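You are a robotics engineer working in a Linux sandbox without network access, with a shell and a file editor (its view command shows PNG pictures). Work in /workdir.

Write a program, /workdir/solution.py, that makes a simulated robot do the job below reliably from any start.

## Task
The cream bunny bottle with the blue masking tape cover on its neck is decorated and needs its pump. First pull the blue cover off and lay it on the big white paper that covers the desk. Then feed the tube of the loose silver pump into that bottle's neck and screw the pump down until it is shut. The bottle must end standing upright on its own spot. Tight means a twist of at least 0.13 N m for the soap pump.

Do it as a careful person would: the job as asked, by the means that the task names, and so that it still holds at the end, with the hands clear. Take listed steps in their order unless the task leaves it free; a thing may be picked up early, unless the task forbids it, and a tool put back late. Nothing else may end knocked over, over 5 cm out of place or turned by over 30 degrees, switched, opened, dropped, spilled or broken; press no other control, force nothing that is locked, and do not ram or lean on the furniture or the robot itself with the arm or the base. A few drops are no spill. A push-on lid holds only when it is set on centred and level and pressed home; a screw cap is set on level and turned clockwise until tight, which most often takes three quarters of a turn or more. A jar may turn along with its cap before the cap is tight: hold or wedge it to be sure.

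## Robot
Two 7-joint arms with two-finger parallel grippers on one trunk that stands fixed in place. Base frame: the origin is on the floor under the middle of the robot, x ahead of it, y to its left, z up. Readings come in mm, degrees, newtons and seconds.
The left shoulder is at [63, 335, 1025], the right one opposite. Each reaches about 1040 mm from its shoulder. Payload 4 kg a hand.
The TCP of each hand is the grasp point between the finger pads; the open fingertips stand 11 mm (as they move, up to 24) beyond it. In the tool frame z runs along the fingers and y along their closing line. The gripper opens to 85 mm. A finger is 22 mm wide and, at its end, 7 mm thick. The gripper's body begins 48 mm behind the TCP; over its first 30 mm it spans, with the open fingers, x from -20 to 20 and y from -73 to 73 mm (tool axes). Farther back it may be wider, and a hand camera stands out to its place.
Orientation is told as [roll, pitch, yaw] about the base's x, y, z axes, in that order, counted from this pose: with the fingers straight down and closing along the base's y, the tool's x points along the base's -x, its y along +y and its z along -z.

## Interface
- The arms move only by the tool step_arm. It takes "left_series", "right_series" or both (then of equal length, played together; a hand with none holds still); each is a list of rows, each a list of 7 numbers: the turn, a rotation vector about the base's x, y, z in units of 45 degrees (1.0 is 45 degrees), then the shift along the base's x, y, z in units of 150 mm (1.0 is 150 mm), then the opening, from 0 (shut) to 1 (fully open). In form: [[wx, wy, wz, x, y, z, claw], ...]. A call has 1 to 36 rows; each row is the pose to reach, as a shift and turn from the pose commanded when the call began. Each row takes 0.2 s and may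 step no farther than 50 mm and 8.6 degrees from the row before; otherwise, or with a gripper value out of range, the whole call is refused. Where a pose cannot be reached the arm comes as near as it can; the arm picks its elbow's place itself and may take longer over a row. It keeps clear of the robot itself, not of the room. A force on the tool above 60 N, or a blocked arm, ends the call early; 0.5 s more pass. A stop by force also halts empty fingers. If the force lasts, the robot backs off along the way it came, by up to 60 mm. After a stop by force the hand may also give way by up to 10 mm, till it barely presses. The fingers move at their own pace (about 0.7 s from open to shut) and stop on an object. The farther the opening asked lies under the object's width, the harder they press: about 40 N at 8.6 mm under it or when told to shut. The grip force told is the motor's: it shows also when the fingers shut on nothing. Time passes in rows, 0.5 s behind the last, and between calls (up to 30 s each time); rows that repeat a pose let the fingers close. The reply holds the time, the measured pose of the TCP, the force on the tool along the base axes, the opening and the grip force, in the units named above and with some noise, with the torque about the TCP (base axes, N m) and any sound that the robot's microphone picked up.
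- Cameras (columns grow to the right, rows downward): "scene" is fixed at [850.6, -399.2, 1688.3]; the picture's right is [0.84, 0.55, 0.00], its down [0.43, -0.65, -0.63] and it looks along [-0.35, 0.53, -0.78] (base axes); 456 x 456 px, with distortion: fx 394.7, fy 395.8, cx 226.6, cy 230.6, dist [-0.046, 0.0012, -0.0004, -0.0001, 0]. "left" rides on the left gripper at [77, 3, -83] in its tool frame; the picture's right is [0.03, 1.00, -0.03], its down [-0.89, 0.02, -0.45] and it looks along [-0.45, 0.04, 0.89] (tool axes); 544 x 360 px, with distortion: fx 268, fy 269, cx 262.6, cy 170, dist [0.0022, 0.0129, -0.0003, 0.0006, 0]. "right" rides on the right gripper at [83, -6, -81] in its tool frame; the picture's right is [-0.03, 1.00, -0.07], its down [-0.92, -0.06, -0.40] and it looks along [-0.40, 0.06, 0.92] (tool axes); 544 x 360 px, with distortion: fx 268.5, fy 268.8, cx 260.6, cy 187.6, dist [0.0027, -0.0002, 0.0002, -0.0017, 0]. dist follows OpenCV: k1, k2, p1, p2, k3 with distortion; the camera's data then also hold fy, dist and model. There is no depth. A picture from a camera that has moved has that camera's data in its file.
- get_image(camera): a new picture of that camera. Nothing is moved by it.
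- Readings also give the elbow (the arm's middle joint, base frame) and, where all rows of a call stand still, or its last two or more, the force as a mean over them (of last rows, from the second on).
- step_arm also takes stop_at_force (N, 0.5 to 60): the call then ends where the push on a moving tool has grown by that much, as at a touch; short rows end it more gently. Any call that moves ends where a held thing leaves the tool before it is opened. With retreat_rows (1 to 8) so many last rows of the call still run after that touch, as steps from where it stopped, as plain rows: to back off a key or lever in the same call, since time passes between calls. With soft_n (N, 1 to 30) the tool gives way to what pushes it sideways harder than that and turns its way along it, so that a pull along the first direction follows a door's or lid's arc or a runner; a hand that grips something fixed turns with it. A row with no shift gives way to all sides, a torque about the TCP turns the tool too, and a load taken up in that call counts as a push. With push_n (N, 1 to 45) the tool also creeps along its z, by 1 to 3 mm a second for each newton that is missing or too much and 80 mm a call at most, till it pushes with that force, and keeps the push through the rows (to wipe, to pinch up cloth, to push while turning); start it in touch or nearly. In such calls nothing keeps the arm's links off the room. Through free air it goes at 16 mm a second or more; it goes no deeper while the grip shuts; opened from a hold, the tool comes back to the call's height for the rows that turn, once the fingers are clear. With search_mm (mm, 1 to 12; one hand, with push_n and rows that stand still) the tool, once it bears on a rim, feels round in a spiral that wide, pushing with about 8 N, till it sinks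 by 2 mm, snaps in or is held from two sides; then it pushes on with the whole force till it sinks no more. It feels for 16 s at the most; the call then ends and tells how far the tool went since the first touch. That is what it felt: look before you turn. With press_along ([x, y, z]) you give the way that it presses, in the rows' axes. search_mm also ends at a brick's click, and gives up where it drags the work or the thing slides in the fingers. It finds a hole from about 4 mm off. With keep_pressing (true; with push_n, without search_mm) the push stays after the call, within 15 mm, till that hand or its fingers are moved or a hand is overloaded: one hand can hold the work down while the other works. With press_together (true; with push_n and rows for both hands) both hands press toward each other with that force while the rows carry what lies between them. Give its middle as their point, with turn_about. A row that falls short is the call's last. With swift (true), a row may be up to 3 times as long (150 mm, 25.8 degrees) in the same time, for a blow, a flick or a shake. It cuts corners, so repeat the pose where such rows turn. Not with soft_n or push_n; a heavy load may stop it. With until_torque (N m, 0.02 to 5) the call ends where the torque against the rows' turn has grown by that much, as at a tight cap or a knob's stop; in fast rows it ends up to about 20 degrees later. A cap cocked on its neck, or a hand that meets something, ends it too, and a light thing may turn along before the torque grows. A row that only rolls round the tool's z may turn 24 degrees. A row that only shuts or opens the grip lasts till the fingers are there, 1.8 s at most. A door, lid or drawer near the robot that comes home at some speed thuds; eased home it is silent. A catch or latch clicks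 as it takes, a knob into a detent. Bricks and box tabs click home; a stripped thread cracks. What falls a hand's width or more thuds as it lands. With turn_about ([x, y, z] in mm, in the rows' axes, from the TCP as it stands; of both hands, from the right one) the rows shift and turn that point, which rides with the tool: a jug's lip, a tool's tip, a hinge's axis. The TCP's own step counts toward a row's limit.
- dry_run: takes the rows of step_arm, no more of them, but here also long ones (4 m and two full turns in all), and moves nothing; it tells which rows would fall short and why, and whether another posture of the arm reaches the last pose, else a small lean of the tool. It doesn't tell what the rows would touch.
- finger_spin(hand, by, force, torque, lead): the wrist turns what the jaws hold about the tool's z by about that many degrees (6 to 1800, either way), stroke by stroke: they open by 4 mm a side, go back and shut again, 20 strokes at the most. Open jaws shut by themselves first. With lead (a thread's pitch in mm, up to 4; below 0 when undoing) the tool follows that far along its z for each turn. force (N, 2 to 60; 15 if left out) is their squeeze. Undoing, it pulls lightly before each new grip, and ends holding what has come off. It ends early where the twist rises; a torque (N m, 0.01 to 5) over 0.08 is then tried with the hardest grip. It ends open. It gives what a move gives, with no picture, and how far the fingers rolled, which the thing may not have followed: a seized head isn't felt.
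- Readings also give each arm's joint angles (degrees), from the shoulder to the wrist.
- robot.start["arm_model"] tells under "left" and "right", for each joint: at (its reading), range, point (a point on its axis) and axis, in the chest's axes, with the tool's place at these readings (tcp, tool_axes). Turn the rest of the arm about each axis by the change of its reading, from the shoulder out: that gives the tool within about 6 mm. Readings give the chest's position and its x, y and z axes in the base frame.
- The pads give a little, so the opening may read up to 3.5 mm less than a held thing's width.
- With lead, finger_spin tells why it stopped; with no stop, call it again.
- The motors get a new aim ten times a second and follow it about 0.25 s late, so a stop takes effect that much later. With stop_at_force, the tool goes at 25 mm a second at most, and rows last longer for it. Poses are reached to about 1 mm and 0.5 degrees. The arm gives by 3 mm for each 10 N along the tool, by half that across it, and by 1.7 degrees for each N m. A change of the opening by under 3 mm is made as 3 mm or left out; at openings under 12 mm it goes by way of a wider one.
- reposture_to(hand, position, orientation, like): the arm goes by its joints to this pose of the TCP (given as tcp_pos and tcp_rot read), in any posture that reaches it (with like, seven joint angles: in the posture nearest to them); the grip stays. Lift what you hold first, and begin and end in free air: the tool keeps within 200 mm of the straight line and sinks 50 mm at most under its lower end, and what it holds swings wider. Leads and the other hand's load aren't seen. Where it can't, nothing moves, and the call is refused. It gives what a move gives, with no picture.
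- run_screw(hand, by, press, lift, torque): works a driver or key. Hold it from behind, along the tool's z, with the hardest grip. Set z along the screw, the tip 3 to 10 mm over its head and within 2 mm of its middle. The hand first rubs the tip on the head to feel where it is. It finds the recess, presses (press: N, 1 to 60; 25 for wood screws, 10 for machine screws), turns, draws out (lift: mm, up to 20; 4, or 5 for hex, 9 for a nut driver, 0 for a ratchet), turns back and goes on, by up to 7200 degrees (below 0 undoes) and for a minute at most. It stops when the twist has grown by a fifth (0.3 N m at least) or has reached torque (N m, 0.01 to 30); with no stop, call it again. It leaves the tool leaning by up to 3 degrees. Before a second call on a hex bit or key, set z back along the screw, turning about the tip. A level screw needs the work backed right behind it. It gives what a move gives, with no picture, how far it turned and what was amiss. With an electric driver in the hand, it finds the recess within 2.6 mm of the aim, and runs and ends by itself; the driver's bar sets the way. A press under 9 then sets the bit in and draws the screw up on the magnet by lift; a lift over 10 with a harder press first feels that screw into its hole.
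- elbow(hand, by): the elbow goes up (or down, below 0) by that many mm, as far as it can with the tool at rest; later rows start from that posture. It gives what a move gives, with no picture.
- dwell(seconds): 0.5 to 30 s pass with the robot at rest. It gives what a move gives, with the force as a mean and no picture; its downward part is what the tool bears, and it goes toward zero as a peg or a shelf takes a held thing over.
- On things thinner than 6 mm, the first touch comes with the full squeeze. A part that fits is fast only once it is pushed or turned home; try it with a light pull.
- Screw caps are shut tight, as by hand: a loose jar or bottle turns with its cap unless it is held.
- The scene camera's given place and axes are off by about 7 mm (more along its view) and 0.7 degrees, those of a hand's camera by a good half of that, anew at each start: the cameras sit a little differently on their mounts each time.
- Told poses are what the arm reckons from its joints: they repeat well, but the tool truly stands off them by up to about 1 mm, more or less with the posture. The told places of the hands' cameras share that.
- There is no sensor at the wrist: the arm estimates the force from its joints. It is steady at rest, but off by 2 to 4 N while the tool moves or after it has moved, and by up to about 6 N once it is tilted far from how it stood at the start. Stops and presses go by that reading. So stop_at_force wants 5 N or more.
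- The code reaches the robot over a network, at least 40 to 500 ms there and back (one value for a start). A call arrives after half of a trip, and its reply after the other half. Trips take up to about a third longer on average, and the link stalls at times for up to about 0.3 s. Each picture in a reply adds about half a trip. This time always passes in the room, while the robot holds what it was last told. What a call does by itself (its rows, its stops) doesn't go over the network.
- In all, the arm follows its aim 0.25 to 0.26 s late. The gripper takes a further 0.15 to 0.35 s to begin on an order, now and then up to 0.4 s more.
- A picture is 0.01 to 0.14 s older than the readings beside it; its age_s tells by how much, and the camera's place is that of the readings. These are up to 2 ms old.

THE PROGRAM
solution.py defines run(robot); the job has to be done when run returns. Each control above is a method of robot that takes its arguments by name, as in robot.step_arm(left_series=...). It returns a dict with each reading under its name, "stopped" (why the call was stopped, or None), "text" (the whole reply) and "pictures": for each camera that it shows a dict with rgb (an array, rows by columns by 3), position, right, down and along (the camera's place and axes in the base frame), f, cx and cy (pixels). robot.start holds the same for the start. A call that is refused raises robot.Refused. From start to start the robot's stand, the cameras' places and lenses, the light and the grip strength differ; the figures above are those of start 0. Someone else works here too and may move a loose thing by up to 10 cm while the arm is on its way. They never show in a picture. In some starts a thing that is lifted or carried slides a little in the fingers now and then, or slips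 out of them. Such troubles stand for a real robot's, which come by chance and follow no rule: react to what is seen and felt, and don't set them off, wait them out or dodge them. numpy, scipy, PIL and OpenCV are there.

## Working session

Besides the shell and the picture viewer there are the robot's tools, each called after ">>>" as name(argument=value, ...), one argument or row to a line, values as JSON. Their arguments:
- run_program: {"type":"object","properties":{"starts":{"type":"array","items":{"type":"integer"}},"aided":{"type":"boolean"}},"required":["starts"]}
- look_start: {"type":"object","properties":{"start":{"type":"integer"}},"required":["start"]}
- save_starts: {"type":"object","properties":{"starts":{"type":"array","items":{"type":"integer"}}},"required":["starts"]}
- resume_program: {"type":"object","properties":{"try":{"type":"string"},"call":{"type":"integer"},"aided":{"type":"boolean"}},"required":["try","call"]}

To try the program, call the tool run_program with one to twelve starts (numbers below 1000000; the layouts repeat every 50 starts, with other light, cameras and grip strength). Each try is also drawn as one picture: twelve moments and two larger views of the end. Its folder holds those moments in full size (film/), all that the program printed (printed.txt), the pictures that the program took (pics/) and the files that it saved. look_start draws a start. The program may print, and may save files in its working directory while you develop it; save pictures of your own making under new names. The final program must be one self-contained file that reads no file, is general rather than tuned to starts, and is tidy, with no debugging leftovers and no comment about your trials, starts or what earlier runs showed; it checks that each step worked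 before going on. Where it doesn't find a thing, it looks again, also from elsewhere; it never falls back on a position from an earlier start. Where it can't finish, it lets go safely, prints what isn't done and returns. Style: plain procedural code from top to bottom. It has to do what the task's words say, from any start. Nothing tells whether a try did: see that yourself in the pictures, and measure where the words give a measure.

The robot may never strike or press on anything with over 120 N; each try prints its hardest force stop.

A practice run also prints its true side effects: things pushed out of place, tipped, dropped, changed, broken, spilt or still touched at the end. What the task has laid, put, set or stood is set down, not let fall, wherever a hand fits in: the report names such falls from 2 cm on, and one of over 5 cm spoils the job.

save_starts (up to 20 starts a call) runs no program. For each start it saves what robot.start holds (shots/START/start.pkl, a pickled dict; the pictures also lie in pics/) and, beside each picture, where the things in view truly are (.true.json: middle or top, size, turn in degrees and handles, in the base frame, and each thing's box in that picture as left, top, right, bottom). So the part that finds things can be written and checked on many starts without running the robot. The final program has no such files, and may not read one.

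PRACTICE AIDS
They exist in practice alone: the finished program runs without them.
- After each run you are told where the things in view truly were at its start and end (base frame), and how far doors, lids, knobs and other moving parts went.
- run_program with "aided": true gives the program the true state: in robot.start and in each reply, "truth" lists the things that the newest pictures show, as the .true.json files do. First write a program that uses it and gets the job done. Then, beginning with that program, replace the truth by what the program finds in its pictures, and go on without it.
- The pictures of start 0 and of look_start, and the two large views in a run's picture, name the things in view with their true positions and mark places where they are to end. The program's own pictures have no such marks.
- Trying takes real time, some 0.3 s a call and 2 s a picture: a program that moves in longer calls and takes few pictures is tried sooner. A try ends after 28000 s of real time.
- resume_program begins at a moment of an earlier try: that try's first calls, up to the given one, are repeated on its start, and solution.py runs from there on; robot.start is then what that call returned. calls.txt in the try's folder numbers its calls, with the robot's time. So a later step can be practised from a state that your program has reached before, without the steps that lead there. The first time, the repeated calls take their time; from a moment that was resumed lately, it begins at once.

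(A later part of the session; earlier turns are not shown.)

```bash
cd /workdir && ls dev && wc -l dev/p*.py && cat dev/p8_pump.py
```

```text
a1.py
a10.py
a11.py
a12.py
a2.py
a3.py
a4.py
a5.py
a6.py
a7.py
a8.py
a9.py
b1.py
b2.py
b3.py
b4.py
bak019
bak025
bak028
bak031
bak034
brief.sh
build.py
c1.py
c2.py
c3.py
c4.py
c5.py
cache
cam.py
cand.py
clutter.png
clutter.py
devlog.py
e1.py
e2.py
e3.py
e4.py
e5.py
e6.py
e7.py
e8.py
e9.py
faults.py
final_026.py
final_031.py
final_034.py
final_037.py
h1.py
h2.py
h3.py
h4.py
h5.py
h6.py
h7.py
h8.py
jobs.py
k1.py
k10.py
k11.py
k12.py
k13.py
k14.py
k2.py
k3.py
k4.py
k5.py
k6.py
k7.py
k8.py
k9.py
kin.py
lib0.py
m0.png
m12.png
m24.png
m36.png
m48.png
mont.py
off.py
p0_head.py
p1_cam.py
p2_cover.py
p3_desk.py
p4_shape.py
p5_arms.py
p6_plan.py
p7_cover.py
p8_pump.py
p9_run.py
show.py
sub.py
sum.py
t.png
t2.png
tile.py
   73 dev/p0_head.py
   85 dev/p1_cam.py
   48 dev/p2_cover.py
  136 dev/p3_desk.py
  127 dev/p4_shape.py
  192 dev/p5_arms.py
  117 dev/p6_plan.py
  212 dev/p7_cover.py
  361 dev/p8_pump.py
   67 dev/p9_run.py
 1418 total
# ---------------------------------------------------------------- setting the pump in

def collar_grasp(collar, azimuth, back=0.0):
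    """The right hand's pose at the upright collar, or drawn back from it."""
    axes = attitude(azimuth, SIDE_PITCH)
    return collar + (COLLAR_BITE + 0.25 * back) * UP - back * level(azimuth) - 13 * axes[:, 2], axes


def choose_stroke(job):
    """The azimuths between which the right hand has room to swing round the neck."""
    collar = on_bottle(job, COLLAR_SHUT)
    azimuths = np.arange(round(job["left azimuth"]) + 80, 96, 3)
    costs = [crowding(job, "right", [collar_grasp(collar, a, back) for back in (0, 25, 50, 70)]
                      + [collar_grasp(collar + 70 * level(a - 90) + 50 * UP, a, 30)]) for a in azimuths]
    spans = [(max(costs[i:j + 1]) - 0.6 * (azimuths[j] - azimuths[i])
              + 0.004 * (azimuths[j] + azimuths[i] - 80) ** 2, j, i)
             for i, j in itertools.combinations(range(len(azimuths)), 2) if 20 <= azimuths[j] - azimuths[i] <= 54]
    _, first, last = min(spans)
    log("stroke", azimuths[first], azimuths[last], azimuths[0], np.round(costs))  #D
    return float(azimuths[first]), float(azimuths[last])


def measure_mouth(job):
    """Find the middle of the open mouth with the hand turned as it will be to set the pump in."""
    mouth = on_bottle(job, NECK_TOP)
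    place, axes = collar_grasp(mouth, job["stroke"][0])
    job["opening"]["right"] = 85
    travel(job, "right", place + 60 * UP - 50 * axes[:, 2], axes)
    views = [look(job, "right")]
    for shift in (50 * UP - 60 * level(job["stroke"][0] + 50), 12 * UP):
        arrive(job, "right", place + shift, axes, pace=25)
        views.append(look(job, "right"))
    fits = [fit_shape(views, NECK, job["size"], mouth, np.eye(3), slack * np.eye(3)) for slack in (2, 5)]
    found, _, support = max(fits, key=lambda fit: fit[2])
    log("mouth", found - mouth, support, dev_mouth(found))  #D
    require(support > 0.3, "the open mouth is not to be made out")
    return np.r_[found[:2], mouth[2]]


def pump_grasp(collar, pump_axes, pitch=90 - SIDE_PITCH, camera_up=False):
    """The right hand's pose at the lying collar; by default such that the pump can be set in."""
    axes = attitude(bearing(-pump_axes[:, 2]), pitch + np.degrees(pump_axes[2, 2]), camera_up)
    return collar + COLLAR_BITE * pump_axes[:, 2] - 13 * axes[:, 2], axes


def pick_cost(job, *grasp):
    return crowding(job, "right", way_in(job, "right", *pump_grasp(*grasp), 0), True)


def lost_pump(job, views):
    """The collar of the lying pump, or None; near its first place less proof will do."""
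    home = np.r_[job["pump home"][0][:2], job["foot"][2]]
    near = find_lying_pump(views, job["size"], home, 140)
    far = find_lying_pump(views, job["size"], job["foot"] - [80, 80, 0], 380)
    log("lost pump", near[2], far[2], dev_pump(*near[:2])[:50], dev_pump(*far[:2]))  #D
    if max(near[2] + 0.03, far[2]) < 0.2:
        return None
    job["pump"] = (near if near[2] + 0.03 > far[2] else far)[:2]
    return job["pump"][0]


def pick_pump(job, *style):
    """Take the lying pump by its collar, looking again on the way down, and lift it."""
    job["opening"]["right"], views = 60, []
    place, axes = pump_grasp(*job["pump"], *style)
    log("pick", pick_cost(job, *job["pump"], *style), style)  #D
    travel(job, "right", raised(job, "right", place, axes, place[2] + 150), axes)
    for height in (60, 20, 0):
        views = views[-1:] + [look(job, "right")]
        collar, pump_axes, support = fit_lying_pump(views, job["size"], *job["pump"], 2)
        log("pump seen", collar - job["pump"][0], support, edge_support(views[-1:], PUMP, job["size"], collar, pump_axes)[0], dev_pump(collar, pump_axes))  #D
        require(support > 0.2 and edge_support(views[-1:], PUMP, job["size"], collar, pump_axes)[0] > 0.25,
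                "the pump is not where it lay")
        job["pump"] = collar, pump_axes
        place, axes = pump_grasp(collar, pump_axes, *style)
        arrive(job, "right", place + height * UP, axes, pace=10, stop_at_force=14)
    job["collar width"] = grip(job, "right", 0)
    require(abs(job["collar width"] - COLLAR_WIDTH * job["size"]) < 4, "the fingers missed the pump's collar")
    place, axes = job["rest"] = pose(job, "right")
    job["held"] = (collar - place) @ axes * [1, 0, 1], axes.T @ pump_axes
    nudge(job, "right", 60 * UP, pace=12)


def fetch_pump(job):
    """Carry a pump that lies awkwardly back to where it lay at first."""
    collar, pump_axes = job["pump"]
    home, home_axes = job["pump home"]
    choices = []
    for style, askew in itertools.product([(pitch, True) for pitch in range(45, 106, 15)]
                                          + [(pitch, False) for pitch in range(75, 136, 15)], range(-90, 91, 15)):
        goal = home, turn((bearing(home_axes[:, 2]) + askew - bearing(pump_axes[:, 2])) * UP) @ pump_axes
        cost = pick_cost(job, collar, pump_axes, *style) + pick_cost(job, *goal, *style)
        if cost < pick_cost(job, home, home_axes) + 150:
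            choices.append((cost + 0.1 * pick_cost(job, *goal) + 0.3 * abs(askew), style, goal))
    require(choices, "the pump lies out of reach")
    _, style, goal = min(choices, key=lambda choice: choice[0])
    pick_pump(job, *style)
    place, axes = job["rest"] = pump_grasp(*goal, *style)
    travel(job, "right", place + 60 * UP, axes)
    set_down(job, "pump")
    job["pump"] = goal


def held_pump(job):
    """Collar and axes of the pump in the right hand."""
    place, axes = pose(job, "right")
    return place + axes @ job["held"][0], axes @ job["held"][1]


def measure_held_pump(job):
    """See how the pump sits in the right hand, where it may have slid."""
    require(abs(gap(job, "right") - job["collar width"]) < 5, "the pump's collar slipped out of the fingers")
    place, axes = pose(job, "right")
    views, (collar, pump_axes) = [look(job, "right")], held_pump(job)
    log("held before", dev_pump(collar, pump_axes))  #D
    fits = [fit_shape(views, PUMP, job["size"], collar, pump_axes, axes.T * [[slack], [0.7], [slack]],
                      [1.5 * slack * axes[:, 1], 2 * slack * pump_axes[:, 2]]) for slack in (1.2, 4, 8)]
    collar, pump_axes, support = fits[int(np.argmax([fit[2] for fit in fits] + np.array([0.04, 0, 0])))]
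    log("held", job["held"][0], (collar - place) @ axes, np.array([fit[2] for fit in fits]), dev_pump(collar, pump_axes))  #D
    require(support > 0.2, "the pump is not to be made out in the hand")
    job["held"] = (collar - place) @ axes, axes.T @ pump_axes


def upright_pose(job, collar):
    """The right hand's pose that holds the pump upright with its collar at a place."""
    offset, held_axes = job["held"]
    pitch = np.degrees(np.arctan2(-held_axes[2, 2], held_axes[0, 2]))
    require(-10 < pitch - SIDE_PITCH < 20, "the pump has swung round in the fingers")
    axes = attitude(job["stroke"][0], pitch)
    return collar - axes @ offset, axes


def feed_tube(job):
    """Hang the pump over the mouth and lower the tube through it."""
    mouth, length = job["mouth"], TUBE_LENGTH * job["size"]
    travel(job, "right", *upright_pose(job, mouth + (length + 30) * UP), load=70)
    for aside in np.outer([0, 0, 5, -5], level(job["stroke"][0])):
        for height in (25, 10):
            measure_held_pump(job)
            arrive(job, "right", *upright_pose(job, mouth + (length + height) * UP + aside), pace=10)
        if not nudge(job, "right", -40 * UP, pace=3, stop_at_force=7):
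            measure_held_pump(job)
            collar, pump_axes = held_pump(job)
            inside = np.linalg.norm(np.cross(mouth - collar, pump_axes[:, 2])) < 11
            log("tube off", np.linalg.norm(np.cross(mouth - collar, pump_axes[:, 2])))  #D
            if inside and not move(job, "right", *upright_pose(job, mouth + 40 * UP), pace=5, stop_at_force=8):
                return
        nudge(job, "right", (mouth[2] + length + 25 - held_pump(job)[0][2]) * UP, pace=10)
    raise RuntimeError("the tube does not go into the neck")


def pump_on_neck(job):
    """Look whether a pump that has left the fingers stands in the neck."""
    job["pump"] = job["mouth"], np.eye(3)
    with contextlib.suppress(RuntimeError):
        stand_back(job)
        job["turned"] = 0
        return True
    rise(job, "right")
    return False


def insert_pump(job):
    """Fetch the pump and feed its tube into the neck, till the collar rests on it."""
    if job["pump is"] == "taken" and pump_on_neck(job):
        return
    if job["pump is"] != "as found":
        job["pump is"] = "astray"
        search(job, lambda views: lost_pump(job, views), "pump")
        if pick_cost(job, *job["pump"]) > pick_cost(job, *job["pump home"]) + 60 or not holding(job, "left"):
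            fetch_pump(job)
    hold_bottle(job)
    if job["mouth"] is None:
        job["stroke"] = choose_stroke(job)
        job["mouth"] = measure_mouth(job)
    job["pump is"] = "astray"
    pick_pump(job)
    job["pump is"] = "taken"
    feed_tube(job)
    job["rest"] = upright_pose(job, job["mouth"])
    measure_held_pump(job)
    for height, pace in ((30, 4), (-8, 1.5)):
        move(job, "right", *upright_pose(job, job["mouth"] + height * UP), pace=pace, stop_at_force=7)
        require(holding(job, "right"), "the pump slipped out of the fingers")
    job["rest"] = None
    seat_collar(job)


def seat_collar(job):
    """Press the gripped collar lightly and feel round till it sinks onto the thread."""
    log("depth", (held_pump(job)[0] - job["mouth"]) / job["size"])  #D
    if held_pump(job)[0][2] > job["mouth"][2] + 1:
        follow(job, {"right": [pose(job, "right")] * 3}, push_n=8, search_mm=4, press_along=[0, 0, -1])
    else:
        nudge(job, "right", -6 * UP, pace=1, stop_at_force=6)
    job["pump"], job["turned"] = held_pump(job), 0
    look(job, "right"); log("depth", (held_pump(job)[0] - job["mouth"]) / job["size"], dev_pump(*job["pump"]))  #D


# ---------------------------------------------------------------- screwing it down

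def fit_standing_pump(views, size, collar, expected, slack):
    collar = fit_shape(views, COLLAR + HEAD, size, collar, np.eye(3), np.diag([slack, slack, 3]))[0]
    spout = max(range(0, 360, 3), key=lambda a: edge_support(views, SPOUT, size, collar, turn(a * UP), blur=1)[0]
                + 0.05 * level(a) @ expected[:, 0])
    return fit_shape(views, COLLAR + HEAD + SPOUT, size, collar, turn(spout * UP), np.eye(3), np.diag([1, 1, 3]))


def measure_standing_pump(job):
    """See how high the pump stands on the neck and where its spout points."""
    views = [look(job, "right")]
    for slack, enough in ((1.5, 0.33), (5, 0.4), (10, 0.4)):
        collar, axes, support = fit_standing_pump(views, job["size"], *job["pump"], slack)
        log("standing", collar - job["mouth"], support, edge_support(views, SPOUT, job["size"], collar, axes)[0], wrapped(bearing(job["pump"][1][:, 0]) - bearing(axes[:, 0])), dev_pump(collar, axes))  #D
        if support > enough:
            job["turned"] += wrapped(bearing(job["pump"][1][:, 0]) - bearing(axes[:, 0]))
            job["pump"] = collar, axes
            return
    raise RuntimeError("the pump is not to be seen on the neck")


def note_turn(job, angle):
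    job["turned"] += angle
    job["pump"] = job["pump"][0] - THREAD_LEAD * angle / 360 * UP, turn(-angle * UP) @ job["pump"][1]


def twist(job, hand):
    """The torque about the bottle's axis that a hand feels."""
    lever = (pose(job, hand)[0] - job["mouth"]) / 1000
    return job["now"][hand + "_wrist_torque"][2] + np.cross(lever, job["now"][hand + "_force"])[2]


def twist_between_hands(job):
    """The peak clockwise torque from pump to bottle, with the offset that the readings have in this pose."""
    readings = []
    for _ in range(4):
        job["now"] = job["robot"].dwell(seconds=0.5)
        readings.append((twist(job, "right") - twist(job, "left")) / 2)
    log("twists", np.array(readings))  #D
    return max(readings)


def turn_collar(job, angle, **options):
    """Swing the gripping hand clockwise round the neck; gives the reason if it was stopped."""
    place, axes = pose(job, "right")
    centre = place + axes @ (job["held"][0] * [1, 0, 1])
    path = [(centre + turn(-a * UP) @ (place - centre) - THREAD_LEAD * a / 360 * UP, turn(-a * UP) @ axes)
            for a in np.linspace(0, angle, int(abs(angle) / 1.5) + 2)[1:]]
    stopped = follow(job, {"right": path}, **options)
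    note_turn(job, bearing(axes[:, 2]) - bearing(pose(job, "right")[1][:, 2]))
    log("turned", job["turned"], twist(job, "left"), twist(job, "right"), job["now"]["left_force"], job["now"]["right_gripper_force"])  #D
    return stopped


def clear_of_spout(job, azimuth, more=0):
    return collar_grasp(job["pump"][0], azimuth, SPOUT_REACH * job["size"] + 10 + more)


def stand_back(job):
    """Draw the open hand clear of the spout, swing it back to where a stroke begins, and look."""
    first, azimuth = job["stroke"][0], bearing(pose(job, "right")[1][:, 2])
    grip(job, "right", job["collar width"] + 14)
    if pose(job, "right")[0][2] > job["pump"][0][2] + 80:
        travel(job, "right", *clear_of_spout(job, first, 10))
        azimuth = first
    move(job, "right", *clear_of_spout(job, azimuth), pace=15)
    follow(job, {"right": [clear_of_spout(job, a) for a in np.linspace(azimuth, first, 12)]})
    measure_standing_pump(job)


def take_collar(job, azimuths):
    """Grip the collar anew from the first of these sides that the spout leaves free; false if there is none."""
    collar, pump_axes = job["pump"]
    free = [a for a in azimuths if abs(wrapped(a + 180 - bearing(pump_axes[:, 0]))) >= 52]
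    if not free:
        return False
    if free[0] < job["stroke"][0]:
        follow(job, {"right": [clear_of_spout(job, a) for a in np.linspace(job["stroke"][0], free[0], 12)]})
    arrive(job, "right", *collar_grasp(collar, free[0]), pace=12)
    width = grip(job, "right", max(0, job["collar width"] - job["squeeze"]))
    require(abs(width - job["collar width"]) < 3, "the fingers missed the collar")
    place, axes = pose(job, "right")
    job["held"] = (collar - place) @ axes, axes.T @ pump_axes
    return True


def screw_stroke(job):
    """Turn the gripped collar by one swing of the hand; gives the torque if it came to a stop, else 0."""
    if job["pump"][0][2] > job["mouth"][2] + 2 or job["turned"] > 600:
        seat_collar(job)
    swing, slack = bearing(pose(job, "right")[1][:, 2]) - job["stroke"][1], twist(job, "left")
    parts, torque = int(np.ceil(swing / 19)), 0
    for _ in range(parts):
        if turn_collar(job, swing / parts, until_torque=0.5) or slack - twist(job, "left") > TIGHT:
            turn_collar(job, 4)
            if slack - twist(job, "left") > TIGHT / 2:
                loaded = twist_between_hands(job)
                grip(job, "right", job["collar width"] + 14)
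                torque = loaded - twist_between_hands(job)
                break
    expected = job["turned"]
    stand_back(job)
    if job["turned"] < expected - 10:
        job["squeeze"] += 4
    return torque


def push_spout_past(job):
    """Push the spout past the hand's side with the shut fingertips; gives the torque if it stood fast, else 0."""
    azimuth, (collar, pump_axes), before = job["stroke"][0], job["pump"], job["turned"]
    axes, toward, left = attitude(azimuth, SIDE_PITCH), -level(azimuth), level(azimuth + 90)
    hub, lever, force = collar + 39 * job["size"] * UP - 24 * axes[:, 2], 33, 11
    arc = [(lever * np.cos(a), (lever if a > 0 else 70) * np.sin(a) - 8) for a in np.radians(np.arange(-60, 69, 4))]
    path = [(hub + out * toward + across * left, axes) for out, across in arc]
    arrive(job, "right", path[0][0] + 55 * toward, axes, pace=15)
    grip(job, "right", 0)
    arrive(job, "right", path[0][0], axes, pace=10)
    stopped = follow(job, {"right": path}, stop_at_force=force)
    if not stopped:
        note_turn(job, wrapped(bearing(pump_axes[:, 0]) - azimuth - 120))
    nudge(job, "right", 50 * toward - 5 * left, pace=12)
    if stopped:
        settle_bottle(job)
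    stand_back(job)
    return force * lever / 1000 if stopped and job["turned"] < before + 6 else 0


def keep_on_spot(job):
    """Bring the bottle back with the left hand if it has crept."""
    collar, pump_axes = job["pump"]
    crept = (collar - job["foot"]) * [1, 1, 0]
    if np.linalg.norm(crept) > 7:
        settle_bottle(job, min(np.linalg.norm(crept), 10) * unit(crept))
        job["pump"] = collar - crept, pump_axes
        measure_standing_pump(job)


def screw_pump(job):
    """Turn the collar clockwise, stroke by stroke, till it is down and bears the torque."""
    if not holding(job, "right"):
        settle_bottle(job)
        stand_back(job)
    (first, last), stops = job["stroke"], 0
    for _ in range(30):
        sides = np.arange(first, last + 10, -2) if job["turned"] > 250 else [first]
        torque = screw_stroke(job) if holding(job, "right") or take_collar(job, sides) else push_spout_past(job)
        keep_on_spot(job)
        sunk = job["mouth"][2] - job["pump"][0][2]
        log("STROKE", torque, job["turned"], sunk)  #D
        if torque > TIGHT and sunk > (1 if job["turned"] > 250 else 6 - stops):
            print(f"The pump is shut after {job['turned']:.0f} degrees, with {torque:.2f} N m.")
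            return
        if torque > TIGHT:
            stops += 1
            require(stops < 4, "the pump sticks before it is down")
            if take_collar(job, [first - 20]):
                turn_collar(job, -20)
                seat_collar(job)
    raise RuntimeError("the pump does not come tight")
```

```bash
cd /workdir && cat solution.py && cat dev/build.py && cat dev/sub.py
```

```text
def run(robot):
    def show(r):
        t = [x for x in (r.get("truth") or []) if "cover" in x["name"]]
        print(r["t"], r["right_tcp_pos"], r["right_finger_gap"], r["right_gripper_force"], r["right_force"], r["stopped"], [l for l in r["text"].split("\n") if l and not l.startswith(("t:", "left", "right", "chest"))], [(x["centre"], x["tilt"]) for x in t])
    show(robot.start)
    r = robot.get_image(camera="right")
    print([(x["centre"], x["tilt"]) for x in (r.get("truth") or []) if "cover" in x["name"]])
    show(robot.dwell(seconds=0.5))
import glob,sys
src=''.join(open(f).read() for f in sorted(glob.glob('/workdir/dev/p[0-9]_*.py')))
if 'final' in sys.argv: src=''.join(l for l in src.splitlines(True) if not l.rstrip().endswith('#D'))
else: src+=open('/workdir/dev/devlog.py').read()
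compile(src,'s','exec'); open('/workdir/solution.py','w').write(src); print(len(src.splitlines()),'lines')
def sub(f,*pairs):
    s=open(f).read()
    for a,b in zip(pairs[::2],pairs[1::2]):
        assert a in s,(f,a); s=s.replace(a,b)
    open(f,'w').write(s)
def between(f,a,b,new):
    s=open(f).read(); i=s.index(a); j=s.index(b,i) if b else len(s); open(f,'w').write(s[:i]+new+s[j:])
```

```bash
cd /workdir && cat dev/p0_head.py dev/p5_arms.py dev/p7_cover.py dev/p9_run.py
```

```text
"""Uncover the bunny bottle, lay the cover on the paper and screw the pump in.

The left hand steadies the bottle by its foot; the right hand does the work.
Lengths are in mm and angles in degrees, in the base frame unless said otherwise.
The shapes of the things are given for a bottle 145 mm tall and are scaled to the
size that is measured.
"""
import contextlib
import itertools
import warnings

import cv2
import numpy as np
from scipy import ndimage
from scipy.optimize import least_squares
from scipy.spatial.transform import Rotation

HANDS = ("left", "right")
SIDES = (("left", 1), ("right", -1))
UP = np.array([0.0, 0.0, 1.0])
FINGERS_DOWN = np.diag([-1.0, 1.0, -1.0])
UPPER_ARM = 421
FOREARM = 314
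WRIST = 310          # from the wrist to the TCP
REACH = 722          # from the shoulder to the wrist, with the elbow still a little bent
FREE_AIR = 330       # above the desk, clear of all that stands on it
SIDE_PITCH = 20      # of the right hand at the upright collar
COLLAR_BITE = 3      # the pads take the collar this far above its middle

FOOT_WIDTH = 62.5
NECK_TOP = 145
COVER_MIDDLE = 139
COVER_WIDTH = 31
COLLAR_WIDTH = 32
COLLAR_SHUT = 138.5  # height of the collar's middle when screwed down
TUBE_LENGTH = 121    # from the collar's middle
THREAD_LEAD = 3.8
SPOUT_REACH = 57     # from the pump's axis
ROLL_HEIGHT = 222    # of a kitchen roll, the tallest thing that may stand about
ROLL_RADIUS = 54
COVER_GRIP = 15      # N; the empty cover is frail
TIGHT = 0.35         # N m; the 0.13 asked for, and a margin for the readings


# ---------------------------------------------------------------- geometry

def unit(v):
    v = np.asarray(v, float)
    return v / np.maximum(np.linalg.norm(v, axis=-1, keepdims=True), 1e-9)


def turn(vector):
    return Rotation.from_rotvec(vector, degrees=True).as_matrix()


def level(azimuth):
    a = np.radians(azimuth)
    return np.stack([np.cos(a), np.sin(a), 0 * a], -1)


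def bearing(v):
    return float(np.degrees(np.arctan2(v[1], v[0])))


def wrapped(angle):
    return (angle + 180) % 360 - 180


def attitude(azimuth, pitch, camera_up=True):
    """Tool axes with the fingers toward azimuth, pitched down, closing level."""
    z = level(azimuth) * np.cos(np.radians(pitch)) - UP * np.sin(np.radians(pitch))
    y = level(azimuth + (-90 if camera_up else 90))
    return np.column_stack([np.cross(y, z), y, z])
# ---------------------------------------------------------------- moving the arms

def require(condition, trouble):
    if not condition:
        raise RuntimeError(trouble)


def pose(job, hand):
    turned = Rotation.from_euler("xyz", job["now"][hand + "_tcp_rot"], degrees=True).as_matrix()
    return np.array(job["now"][hand + "_tcp_pos"], float), turned @ FINGERS_DOWN


def gap(job, hand):
    return job["now"][hand + "_finger_gap"]


def look(job, camera):
    reply = job["robot"].get_image(camera=camera)
    view = make_view(camera, reply["pictures"][camera], pose(job, camera) if camera in HANDS else None)
    dev_view(job, camera, reply, view)  #D
    return corrected(view, job["mounts"]) if "mounts" in job else view


def follow(job, paths, **options):
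    """Lead hands through lists of poses; gives the reason if they were stopped."""
    origins = {hand: pose(job, hand) for hand in paths}
    for first in range(0, max(map(len, paths.values())), 36):
        series = {}
        for hand, path in paths.items():
            place, axes = origins[hand]
            series[hand + "_series"] = [
                np.r_[Rotation.from_matrix(a @ axes.T).as_rotvec(degrees=True) / 45, (p - place) / 150,
                      job["opening"][hand] / 85].tolist() for p, a in path[first:first + 36]]
            origins[hand] = path[:first + 36][-1]
        job["now"] = job["robot"].step_arm(**series, **options)
        dev_step(job, paths)  #D
        if job["now"]["stopped"]:
            return job["now"]["stopped"]
    return None


def glide(job, goals, pace=40, **options):
    """Move hands straight to their poses, by at most pace a row."""
    legs, rows = {}, 1
    for hand, (place, axes) in goals.items():
        here, held = pose(job, hand)
        shift, swing = place - here, Rotation.from_matrix(axes @ held.T).as_rotvec(degrees=True)
        legs[hand] = here, held, shift, swing
        rows = max(rows, int(np.ceil(max(np.linalg.norm(shift), 5.5 * np.linalg.norm(swing)) / pace)))
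    shares = np.arange(1, rows + 1) / rows
    return follow(job, {hand: [(here + k * shift, turn(k * swing) @ held) for k in shares]
                        for hand, (here, held, shift, swing) in legs.items()}, **options)


def move(job, hand, place, axes=None, **options):
    return glide(job, {hand: (place, pose(job, hand)[1] if axes is None else axes)}, **options)


def nudge(job, hand, shift, **options):
    return move(job, hand, pose(job, hand)[0] + shift, **options)


def arrive(job, hand, place, axes=None, within=2, **options):
    """Move through free air, and insist on getting there."""
    for _ in range(2):
        stopped = move(job, hand, place, axes, **options)
        if np.linalg.norm(pose(job, hand)[0] - place) < within:
            return
        require(not stopped, f"the {hand} hand was {stopped}")
    require(np.linalg.norm(pose(job, hand)[0] - place) < within + 3, f"the {hand} hand cannot reach its place")


def grip(job, hand, opening):
    job["opening"][hand] = opening
    follow(job, {hand: [pose(job, hand)] * 3})
    return gap(job, hand)


def pinch(job, opening, force):
    """Shut on a frail thing little by little, till the grip has about this force; gives its width, or 0."""
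    for tolerance in np.linspace(1, 5, 30):
        grip(job, "right", opening + 5)
        width = grip(job, "right", opening)
        missing = force - job["now"]["right_gripper_force"]
        if abs(missing) < tolerance:
            return width
        opening = max(14, opening - np.clip(missing / 9, -1.2, 1.2))
    return 0


def holding(job, hand):
    return job["now"][hand + "_gripper_force"] > 4 and gap(job, hand) > 3


def release(job, hand):
    """Open by degrees, so that no finger drags the thing along."""
    if holding(job, hand):
        for _ in range(2):
            grip(job, hand, min(85, gap(job, hand) + 4))
    grip(job, hand, 85 if hand == "left" else 55)


def chain(job, hand, joints):
    """Tool places and axes, and the joints' points and axes, for rows of joint angles."""
    model = job["model"][hand]
    turned, shift = np.tile(np.eye(3), (len(joints), 1, 1)), job["chest"]
    points, axles = [], []
    for point, axle, angles in zip(np.array(model["point"]), unit(model["axis"]), (joints - model["at"]).T):
        points.append(turned @ point + shift)
        axles.append(turned @ axle)
        turned = turned @ turn(angles[:, None] * axle)
        shift = points[-1] - turned @ point
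    return (turned @ model["tcp"] + shift, turned @ np.transpose(model["tool_axes"]),
            np.stack(points, 1), np.stack(axles, 1))


def solve_joints(job, hand, place, axes, joints):
    """Joint angles for a pose from rows of guesses, the third joint kept; and their misfits."""
    joints = np.array(joints, float)
    for _ in range(40):
        places, turned, points, axles = chain(job, hand, joints)
        error = np.hstack([(place - places) / 300, Rotation.from_matrix(axes @ turned.transpose(0, 2, 1)).as_rotvec()])
        rates = np.concatenate([np.cross(axles, places[:, None] - points) / 300, axles], 2)
        rates[:, 2] = 0
        step = (rates @ np.linalg.solve(rates.transpose(0, 2, 1) @ rates + 1e-3 * np.eye(6), error[..., None]))[..., 0]
        joints += np.degrees(step / np.maximum(1, np.abs(step).max(1, keepdims=True) / 0.4))
    return (joints + 180) % 360 - 180, np.linalg.norm(error, axis=1)


def best_posture(job, hand, place, axes):
    """Joint angles with the elbow up, the wrist untwisted and room to every limit."""
    guesses = list(itertools.product([10], [20], [0, -15, 15, -30, 30], [90], [-70, 0, 70], [-50, 50], [-150, 0, 150]))
    joints, misfit = solve_joints(job, hand, place, axes, guesses)
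    low, high = np.transpose(job["model"][hand]["range"])
    margin = np.minimum(joints - low, high - joints).min(1)
    return joints[np.argmin(1e4 * misfit + 20 * np.maximum(0, 8 - margin) + np.abs(joints) @ [0.5, 0, 2, 0, 0.5, 0, 0])]


def overreach(job, hand, place, axes, reach=REACH):
    """The level shift by which a pose lies beyond the arm's reach."""
    arm = place - WRIST * axes[:, 2] - job["chest"] - job["model"][hand]["point"][1]
    flat = arm * [1, 1, 0]
    return unit(flat) * max(0, np.linalg.norm(flat) - np.sqrt(max(reach ** 2 - arm[2] ** 2, 0)))


def raised(job, hand, place, axes, height, reach=REACH):
    place = place + max(0, height - place[2]) * UP
    return place - overreach(job, hand, place, axes, reach)


def swing_over(job, hand, place, axes, height):
    """Go by the joints, at the given height, to above a pose, in the posture that suits it."""
    posture = best_posture(job, hand, place, axes)
    for stride, reach in ((70, REACH - 25), (40, REACH - 60), (25, REACH - 100)):
        now = np.array(job["now"][hand + "_joint angles"])
        goal = solve_joints(job, hand, raised(job, hand, place, axes, height, reach), axes, [posture])[0][0]
        stages = np.linspace(now, goal, int(np.abs(goal - now).max() / stride) + 2)[1:]
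        try:
            for joints, spot, turned in zip(stages, *chain(job, hand, stages)[:2]):
                job["now"] = job["robot"].reposture_to(
                    hand=hand, position=raised(job, hand, spot, turned, height, reach).tolist(), like=joints.tolist(),
                    orientation=Rotation.from_matrix(turned @ FINGERS_DOWN).as_euler("xyz", degrees=True).tolist())
                dev_step(job, [hand], joints)  #D
                require(not job["now"]["stopped"], f"the {hand} hand was {job['now']['stopped']}")
            return
        except job["robot"].Refused:
            log("REFUSED", sys.exc_info()[1], np.round(joints))  #D
            move(job, hand, raised(job, hand, *pose(job, hand), height, reach - 40))
    arrive(job, hand, raised(job, hand, place, axes, height), axes)


def rise(job, hand, load=0):
    """Lift the hand, and what hangs from it by load, above everything on the desk."""
    for height, reach in ((190, REACH), (FREE_AIR + load, REACH - 30)):
        if pose(job, hand)[0][2] < job["foot"][2] + height - 5:
            move(job, hand, raised(job, hand, *pose(job, hand), job["foot"][2] + height, reach))


def travel(job, hand, place, axes, load=0):
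    rise(job, hand, load)
    swing_over(job, hand, place, axes, job["foot"][2] + FREE_AIR + load)
    arrive(job, hand, place, axes)


def let_go(job, hand):
    """Open the hand, draw it back along its fingers and lift it."""
    release(job, hand)
    if pose(job, hand)[0][2] < job["foot"][2] + 220:
        nudge(job, hand, -55 * pose(job, hand)[1][:, 2], pace=12)
    rise(job, hand)


# ---------------------------------------------------------------- the bottle and its cover

def cover_near(job, camera, expected, within):
    """The cover's middle if a new picture shows it about where it is expected, else None."""
    seen = cover_at_height(look(job, camera), expected)
    log("cover seen", camera, None if seen is None else seen - expected)  #D
    return seen if seen is not None and np.linalg.norm(seen - expected) < within else None


def bottle_grasp(job, shunned):
    """The left hand's pose at the bottle's foot, from the side that has room and clear above flat things."""
    choices = []
    for azimuth in range(-114, -15, 2):
        place, axes = on_bottle(job, 21) - 12.5 * level(azimuth), attitude(azimuth, 27)
        cost = (crowding(job, "left", way_in(job, "left", place, axes, 45)) + 0.02 * (azimuth + 80) ** 2
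                + sum(100 * (abs(azimuth - other) < 20) for other in shunned))
        choices.append((cost, place, axes))
    log("left", min(choices, key=lambda choice: choice[0])[0])  #D
    return min(choices, key=lambda choice: choice[0])[1:]


def settle_bottle(job, crept=0):
    """Loosen the left grip so that the bottle stands flat, grip it where it has crept to, and slide it back."""
    place, axes = job["left grasp"]
    for _ in range(2):
        grip(job, "left", gap(job, "left") + 4)
    move(job, "left", place + crept, axes, pace=2, stop_at_force=12)
    require(abs(grip(job, "left", 0) - FOOT_WIDTH * job["size"]) < 7, "the bottle has left the hand")
    move(job, "left", place, axes, pace=2, stop_at_force=15)


def shut_on_bottle(job):
    """Shut the left hand on the foot, and again a little lower if that wedges the bottle out; true if it holds."""
    cover = on_bottle(job, COVER_MIDDLE)
    before = cover_near(job, "right", cover, 20)
    if abs(grip(job, "left", 0) - FOOT_WIDTH * job["size"]) > 7:
        return False
    after = cover_near(job, "right", cover, 20)
    if before is not None and after is not None and np.linalg.norm(after - before) > 3:
        job["left grasp"] = job["left grasp"][0] - UP, job["left grasp"][1]
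        settle_bottle(job, after - before)
        log("reseated", after - before, cover_near(job, "right", cover, 30) - before)  #D
    return True


def hold_bottle(job):
    """Take the bottle by its foot with the left hand, while the right one watches that it stays put."""
    if holding(job, "left"):
        if job["mouth"] is None:
            settle_bottle(job)
        return
    shunned = []
    for _ in range(4):
        place, axes = job["left grasp"] = bottle_grasp(job, shunned)
        job["left azimuth"], job["mouth"] = bearing(axes[:, 2]), None
        hover = place - 45 * axes[:, 2]
        travel(job, "left", raised(job, "left", hover, axes, job["foot"][2] + 190), axes)
        for goal in (raised(job, "left", hover, axes, job["foot"][2] + 115), hover, place, place):
            if job["covered"] and cover_near(job, "right", on_bottle(job, COVER_MIDDLE), 6) is None:
                break
            move(job, "left", goal, axes, pace=10, stop_at_force=12)
            if np.linalg.norm(pose(job, "left")[0] - goal) > 6:
                shunned.append(job["left azimuth"])
                break
        else:
            if shut_on_bottle(job):
                return
        let_go(job, "left")
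        if job["covered"]:
            survey(job)
    raise RuntimeError("the left hand gets no hold of the bottle")


def cover_grasp(job, cover, azimuth, pitch):
    axes = attitude(azimuth, pitch)
    return cover + 5.5 * job["size"] * UP - 16 * axes[:, 2], axes


def choose_spot(job, pitch):
    """Cost, place and hand azimuth for setting the cover on bare paper, away from the bottle and the pump."""
    desk, (collar, pump_axes) = job["desk"], job["pump"]
    places, room = desk["places"][::3, ::3].reshape(-1, 3), desk["room"][::3, ::3].ravel()
    pump = collar + np.outer(np.linspace(-125, 45, 12) * job["size"], pump_axes[:, 2])
    to_pump = np.linalg.norm(places[:, None] - pump, axis=2).min(1)
    to_bottle = np.linalg.norm(places - job["foot"], axis=1)
    costs = (2 * np.maximum(0, 45 - room) + 2 * np.maximum(0, 65 - to_pump) + 0.1 * to_bottle
             + 2 * np.maximum(0, 50 - desk["paper"][::3, ::3].ravel()))
    usable = (room > 12) & (to_bottle > 90) & ((places - job["foot"]) @ level(job["left azimuth"]) > 0)
    choices = []
    for spot, cost in zip(places[usable] + 10 * job["size"] * UP, costs[usable]):
        for azimuth in range(-15, 61, 15):
            poses = [cover_grasp(job, spot + k * UP, azimuth, pitch) for k in (0, 60)]
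            choices.append((cost + crowding(job, "right", poses, True) + 0.1 * abs(azimuth - 25), spot, azimuth))
    require(choices, "the paper has no free spot for the cover")
    return min(choices, key=lambda choice: choice[0])


def ease_off(job):
    """Draw the gripped cover up, gently at first and harder only where it stalls; true once it is free."""
    bottom, asked, lead, farthest = pose(job, "right")[0][2], 0, 5, 0
    for _ in range(150):
        risen = pose(job, "right")[0][2] - bottom
        if risen > 36 or not holding(job, "right"):
            return risen > 36
        if risen < farthest + 0.1:
            lead = min(lead + 0.15, 14)
        farthest = max(farthest, risen)
        step = np.clip(risen + lead - asked, 0, 6)
        asked += step
        if nudge(job, "right", step * UP, pace=1.5):
            asked = pose(job, "right")[0][2] - bottom
        dev_pull(job, lead, bottom)  #D
    nudge(job, "right", (pose(job, "right")[0][2] - bottom - asked) * UP, pace=1.5)
    return False


def pull_cover(job):
    """Pull the cover straight up off the neck; gives the hand's pitch."""
    hold_bottle(job)
    cover, choices = on_bottle(job, COVER_MIDDLE), []
    for pitch in (35, 45):
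        spot_cost = choose_spot(job, pitch)[0]
        for azimuth in np.arange(job["left azimuth"] + 75, 91, 5):
            place, axes = cover_grasp(job, cover, azimuth, pitch)
            cost = crowding(job, "right", way_in(job, "right", place, axes, 60) + [(place + 45 * UP, axes)])
            choices.append((cost + spot_cost + 0.3 * abs(azimuth - 35) - 0.5 * pitch, azimuth, pitch))
    _, azimuth, pitch = min(choices)
    log("cover", min(choices))  #D
    place, axes = cover_grasp(job, cover, azimuth, pitch)
    job["opening"]["right"] = 60
    travel(job, "right", place - 60 * axes[:, 2], axes)
    seen = cover_near(job, "right", cover, 20)
    job["covered"] = seen is not None
    require(job["covered"], "the cover is not on the neck")
    arrive(job, "right", place + np.clip(seen - cover, -3, 3), axes, pace=15)
    width = COVER_WIDTH * job["size"]
    require(abs(pinch(job, width, job["pinch"]) - width) < 5, "the fingers missed the cover")
    job["pinch"] = min(job["pinch"] + 1, COVER_GRIP + 2)
    require(ease_off(job), "the cover did not come off in the fingers")
    job["covered"] = False
    return pitch


def pick_cover_up(job):
    """Find the cover where it has fallen and take it again; gives the hand's pitch, None if it is out of reach."""
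    cover = job["cover"] = search(job, lambda views: find_cover(views, slack=1.5), "cover")
    cost, azimuth, pitch = min(
        (crowding(job, "right", way_in(job, "right", *cover_grasp(job, cover, azimuth, pitch), 70), True)
         + 0.1 * abs(azimuth - 25) + abs(pitch - 45), azimuth, pitch)
        for azimuth, pitch in itertools.product(range(-60, 121, 10), (30, 35, 45, 55)))
    if cost > 150:
        return None
    place, axes = cover_grasp(job, cover, azimuth, pitch)
    job["opening"]["right"] = 60
    travel(job, "right", place - 70 * axes[:, 2], axes)
    cover = cover_near(job, "right", cover, 20)
    require(cover is not None, "the cover has moved on")
    arrive(job, "right", *cover_grasp(job, cover, azimuth, pitch), within=5, pace=10, stop_at_force=12)
    require(pinch(job, 1.25 * COVER_WIDTH * job["size"], COVER_GRIP - 5), "the fingers missed the cover")
    require(ease_off(job), "the cover slipped out of the fingers")
    return pitch


def on_paper(job, place):
    cell = (place - job["desk"]["corner"])[:2, None] / job["desk"]["cell"]
    return place[2] < job["foot"][2] + 25 and ndimage.map_coordinates(job["desk"]["paper"], cell, order=1)[0] > 10


def set_down(job, name):
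    """Lower what the right hand holds onto its resting place, and leave it there."""
    place, axes = job["rest"]
    for height in (60, 16):
        arrive(job, "right", place + height * UP, axes, pace=20)
        require(holding(job, "right"), f"the {name} slipped out of the fingers")
    move(job, "right", place - 12 * UP, axes, pace=1.5, stop_at_force=7)
    require(holding(job, "right"), f"the {name} slipped out of the fingers")
    release(job, "right")
    job["rest"] = None
    nudge(job, "right", 50 * UP, pace=15)


def move_cover(job):
    """Take the cover, from the neck or from where it fell, and lay it on the paper."""
    pitch = pull_cover(job) if job["covered"] else pick_cover_up(job)
    if pitch is None:
        require(on_paper(job, job["cover"]), "the cover has fallen out of reach")
        print("The cover has fallen onto the paper, out of reach, and is left there.")
        return
    _, spot, azimuth = choose_spot(job, pitch)
    log("spot", _, spot - job["foot"], azimuth)  #D
    here = pose(job, "right")[0]
    place, axes = job["rest"] = cover_grasp(job, spot, azimuth, pitch)
    above = raised(job, "right", place, axes, here[2])
    if crowding(job, "right", [(each, axes) for each in np.linspace(here, above, 6)], here[2] < spot[2] + 100) > 10:
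        travel(job, "right", place + 60 * UP, axes)
    else:
        arrive(job, "right", above, axes, pace=25)
    set_down(job, "cover")
    seen = cover_near(job, "right", spot, 40)
    require(seen is not None and on_paper(job, seen), "the cover did not stay on the paper")
    job["cover"] = seen


def check_cover(job):
    """See that the cover still lies on the paper, and lay it there again if not."""
    rise(job, "right")
    swing_over(job, "right", job["cover"] - 200 * level(45), attitude(45, 45), job["foot"][2] + FREE_AIR)
    seen = cover_near(job, "right", job["cover"], 120)
    if seen is None or not on_paper(job, seen):
        move_cover(job)


# ---------------------------------------------------------------- the job

def leave_bottle(job):
    """Take the left hand away, and see that the bottle stands on its spot."""
    let_go(job, "left")
    job["pump"] = on_bottle(job, COLLAR_SHUT), job["pump"][1]
    measure_standing_pump(job)
    require(np.linalg.norm(job["pump"][0] - on_bottle(job, COLLAR_SHUT)) < 15, "the bottle is off its spot")


def free_right_hand(job):
    """Put down what the right hand still carries, and take the hand away."""
    if job["rest"] is not None and holding(job, "right"):
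        place, axes = job["rest"]
        if np.linalg.norm((pose(job, "right")[0] - place)[:2]) > 15:
            with contextlib.suppress(RuntimeError, job["robot"].Refused):
                travel(job, "right", place + 60 * UP, axes, load=70)
        nudge(job, "right", (place[2] - 12 - pose(job, "right")[0][2]) * UP, pace=2, stop_at_force=7)
    job["rest"] = None
    let_go(job, "right")


def keep_trying(job, step, tries):
    for _ in range(tries - 1):
        try:
            return step(job)
        except (RuntimeError, job["robot"].Refused) as trouble:
            print("Trying again, as", trouble)
            log("TROUBLE", trouble)  #D
        free_right_hand(job)
    return step(job)


def clear_away(job):
    """Let go with both hands and draw them up and back, well clear of the work."""
    free_right_hand(job)
    let_go(job, "left")
    for hand, side in reversed(SIDES):
        place = on_bottle(job, COVER_MIDDLE) + [-240, side * 180 - 40, 300]
        with contextlib.suppress(RuntimeError, job["robot"].Refused):
            swing_over(job, hand, place, attitude(-side * 30, 50), place[2])


def run(robot):
    warnings.simplefilter("ignore")
    job = {"robot": robot, "now": robot.start, "model": robot.start["arm_model"],
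           "chest": np.array(robot.start["chest position"], float), "opening": {"left": 85, "right": 85},
           "covered": True, "pump is": "as found", "rest": None, "turned": 0, "squeeze": 6, "pinch": COVER_GRIP}
    dev_start(job)  #D
    steps = [("finding the bottle", survey, 1),
             ("laying the cover on the paper", move_cover, 6),
             ("feeding the pump into the neck", insert_pump, 6),
             ("screwing the pump shut", screw_pump, 3),
             ("leaving the bottle upright on its spot", leave_bottle, 1),
             ("the last check of the cover", check_cover, 3)]
    try:
        while steps:
            keep_trying(job, *steps[0][1:])
            steps.pop(0)
        print("Done.")
    except (RuntimeError, ValueError, robot.Refused) as trouble:
        print(f"Stopped, as {trouble}. Not done: " + "; ".join(step[0] for step in steps) + ".")
    except Exception:  #D
        dev_crash()  #D
    if "foot" in job:
        clear_away(job)
    dev_end(job)  #D
```

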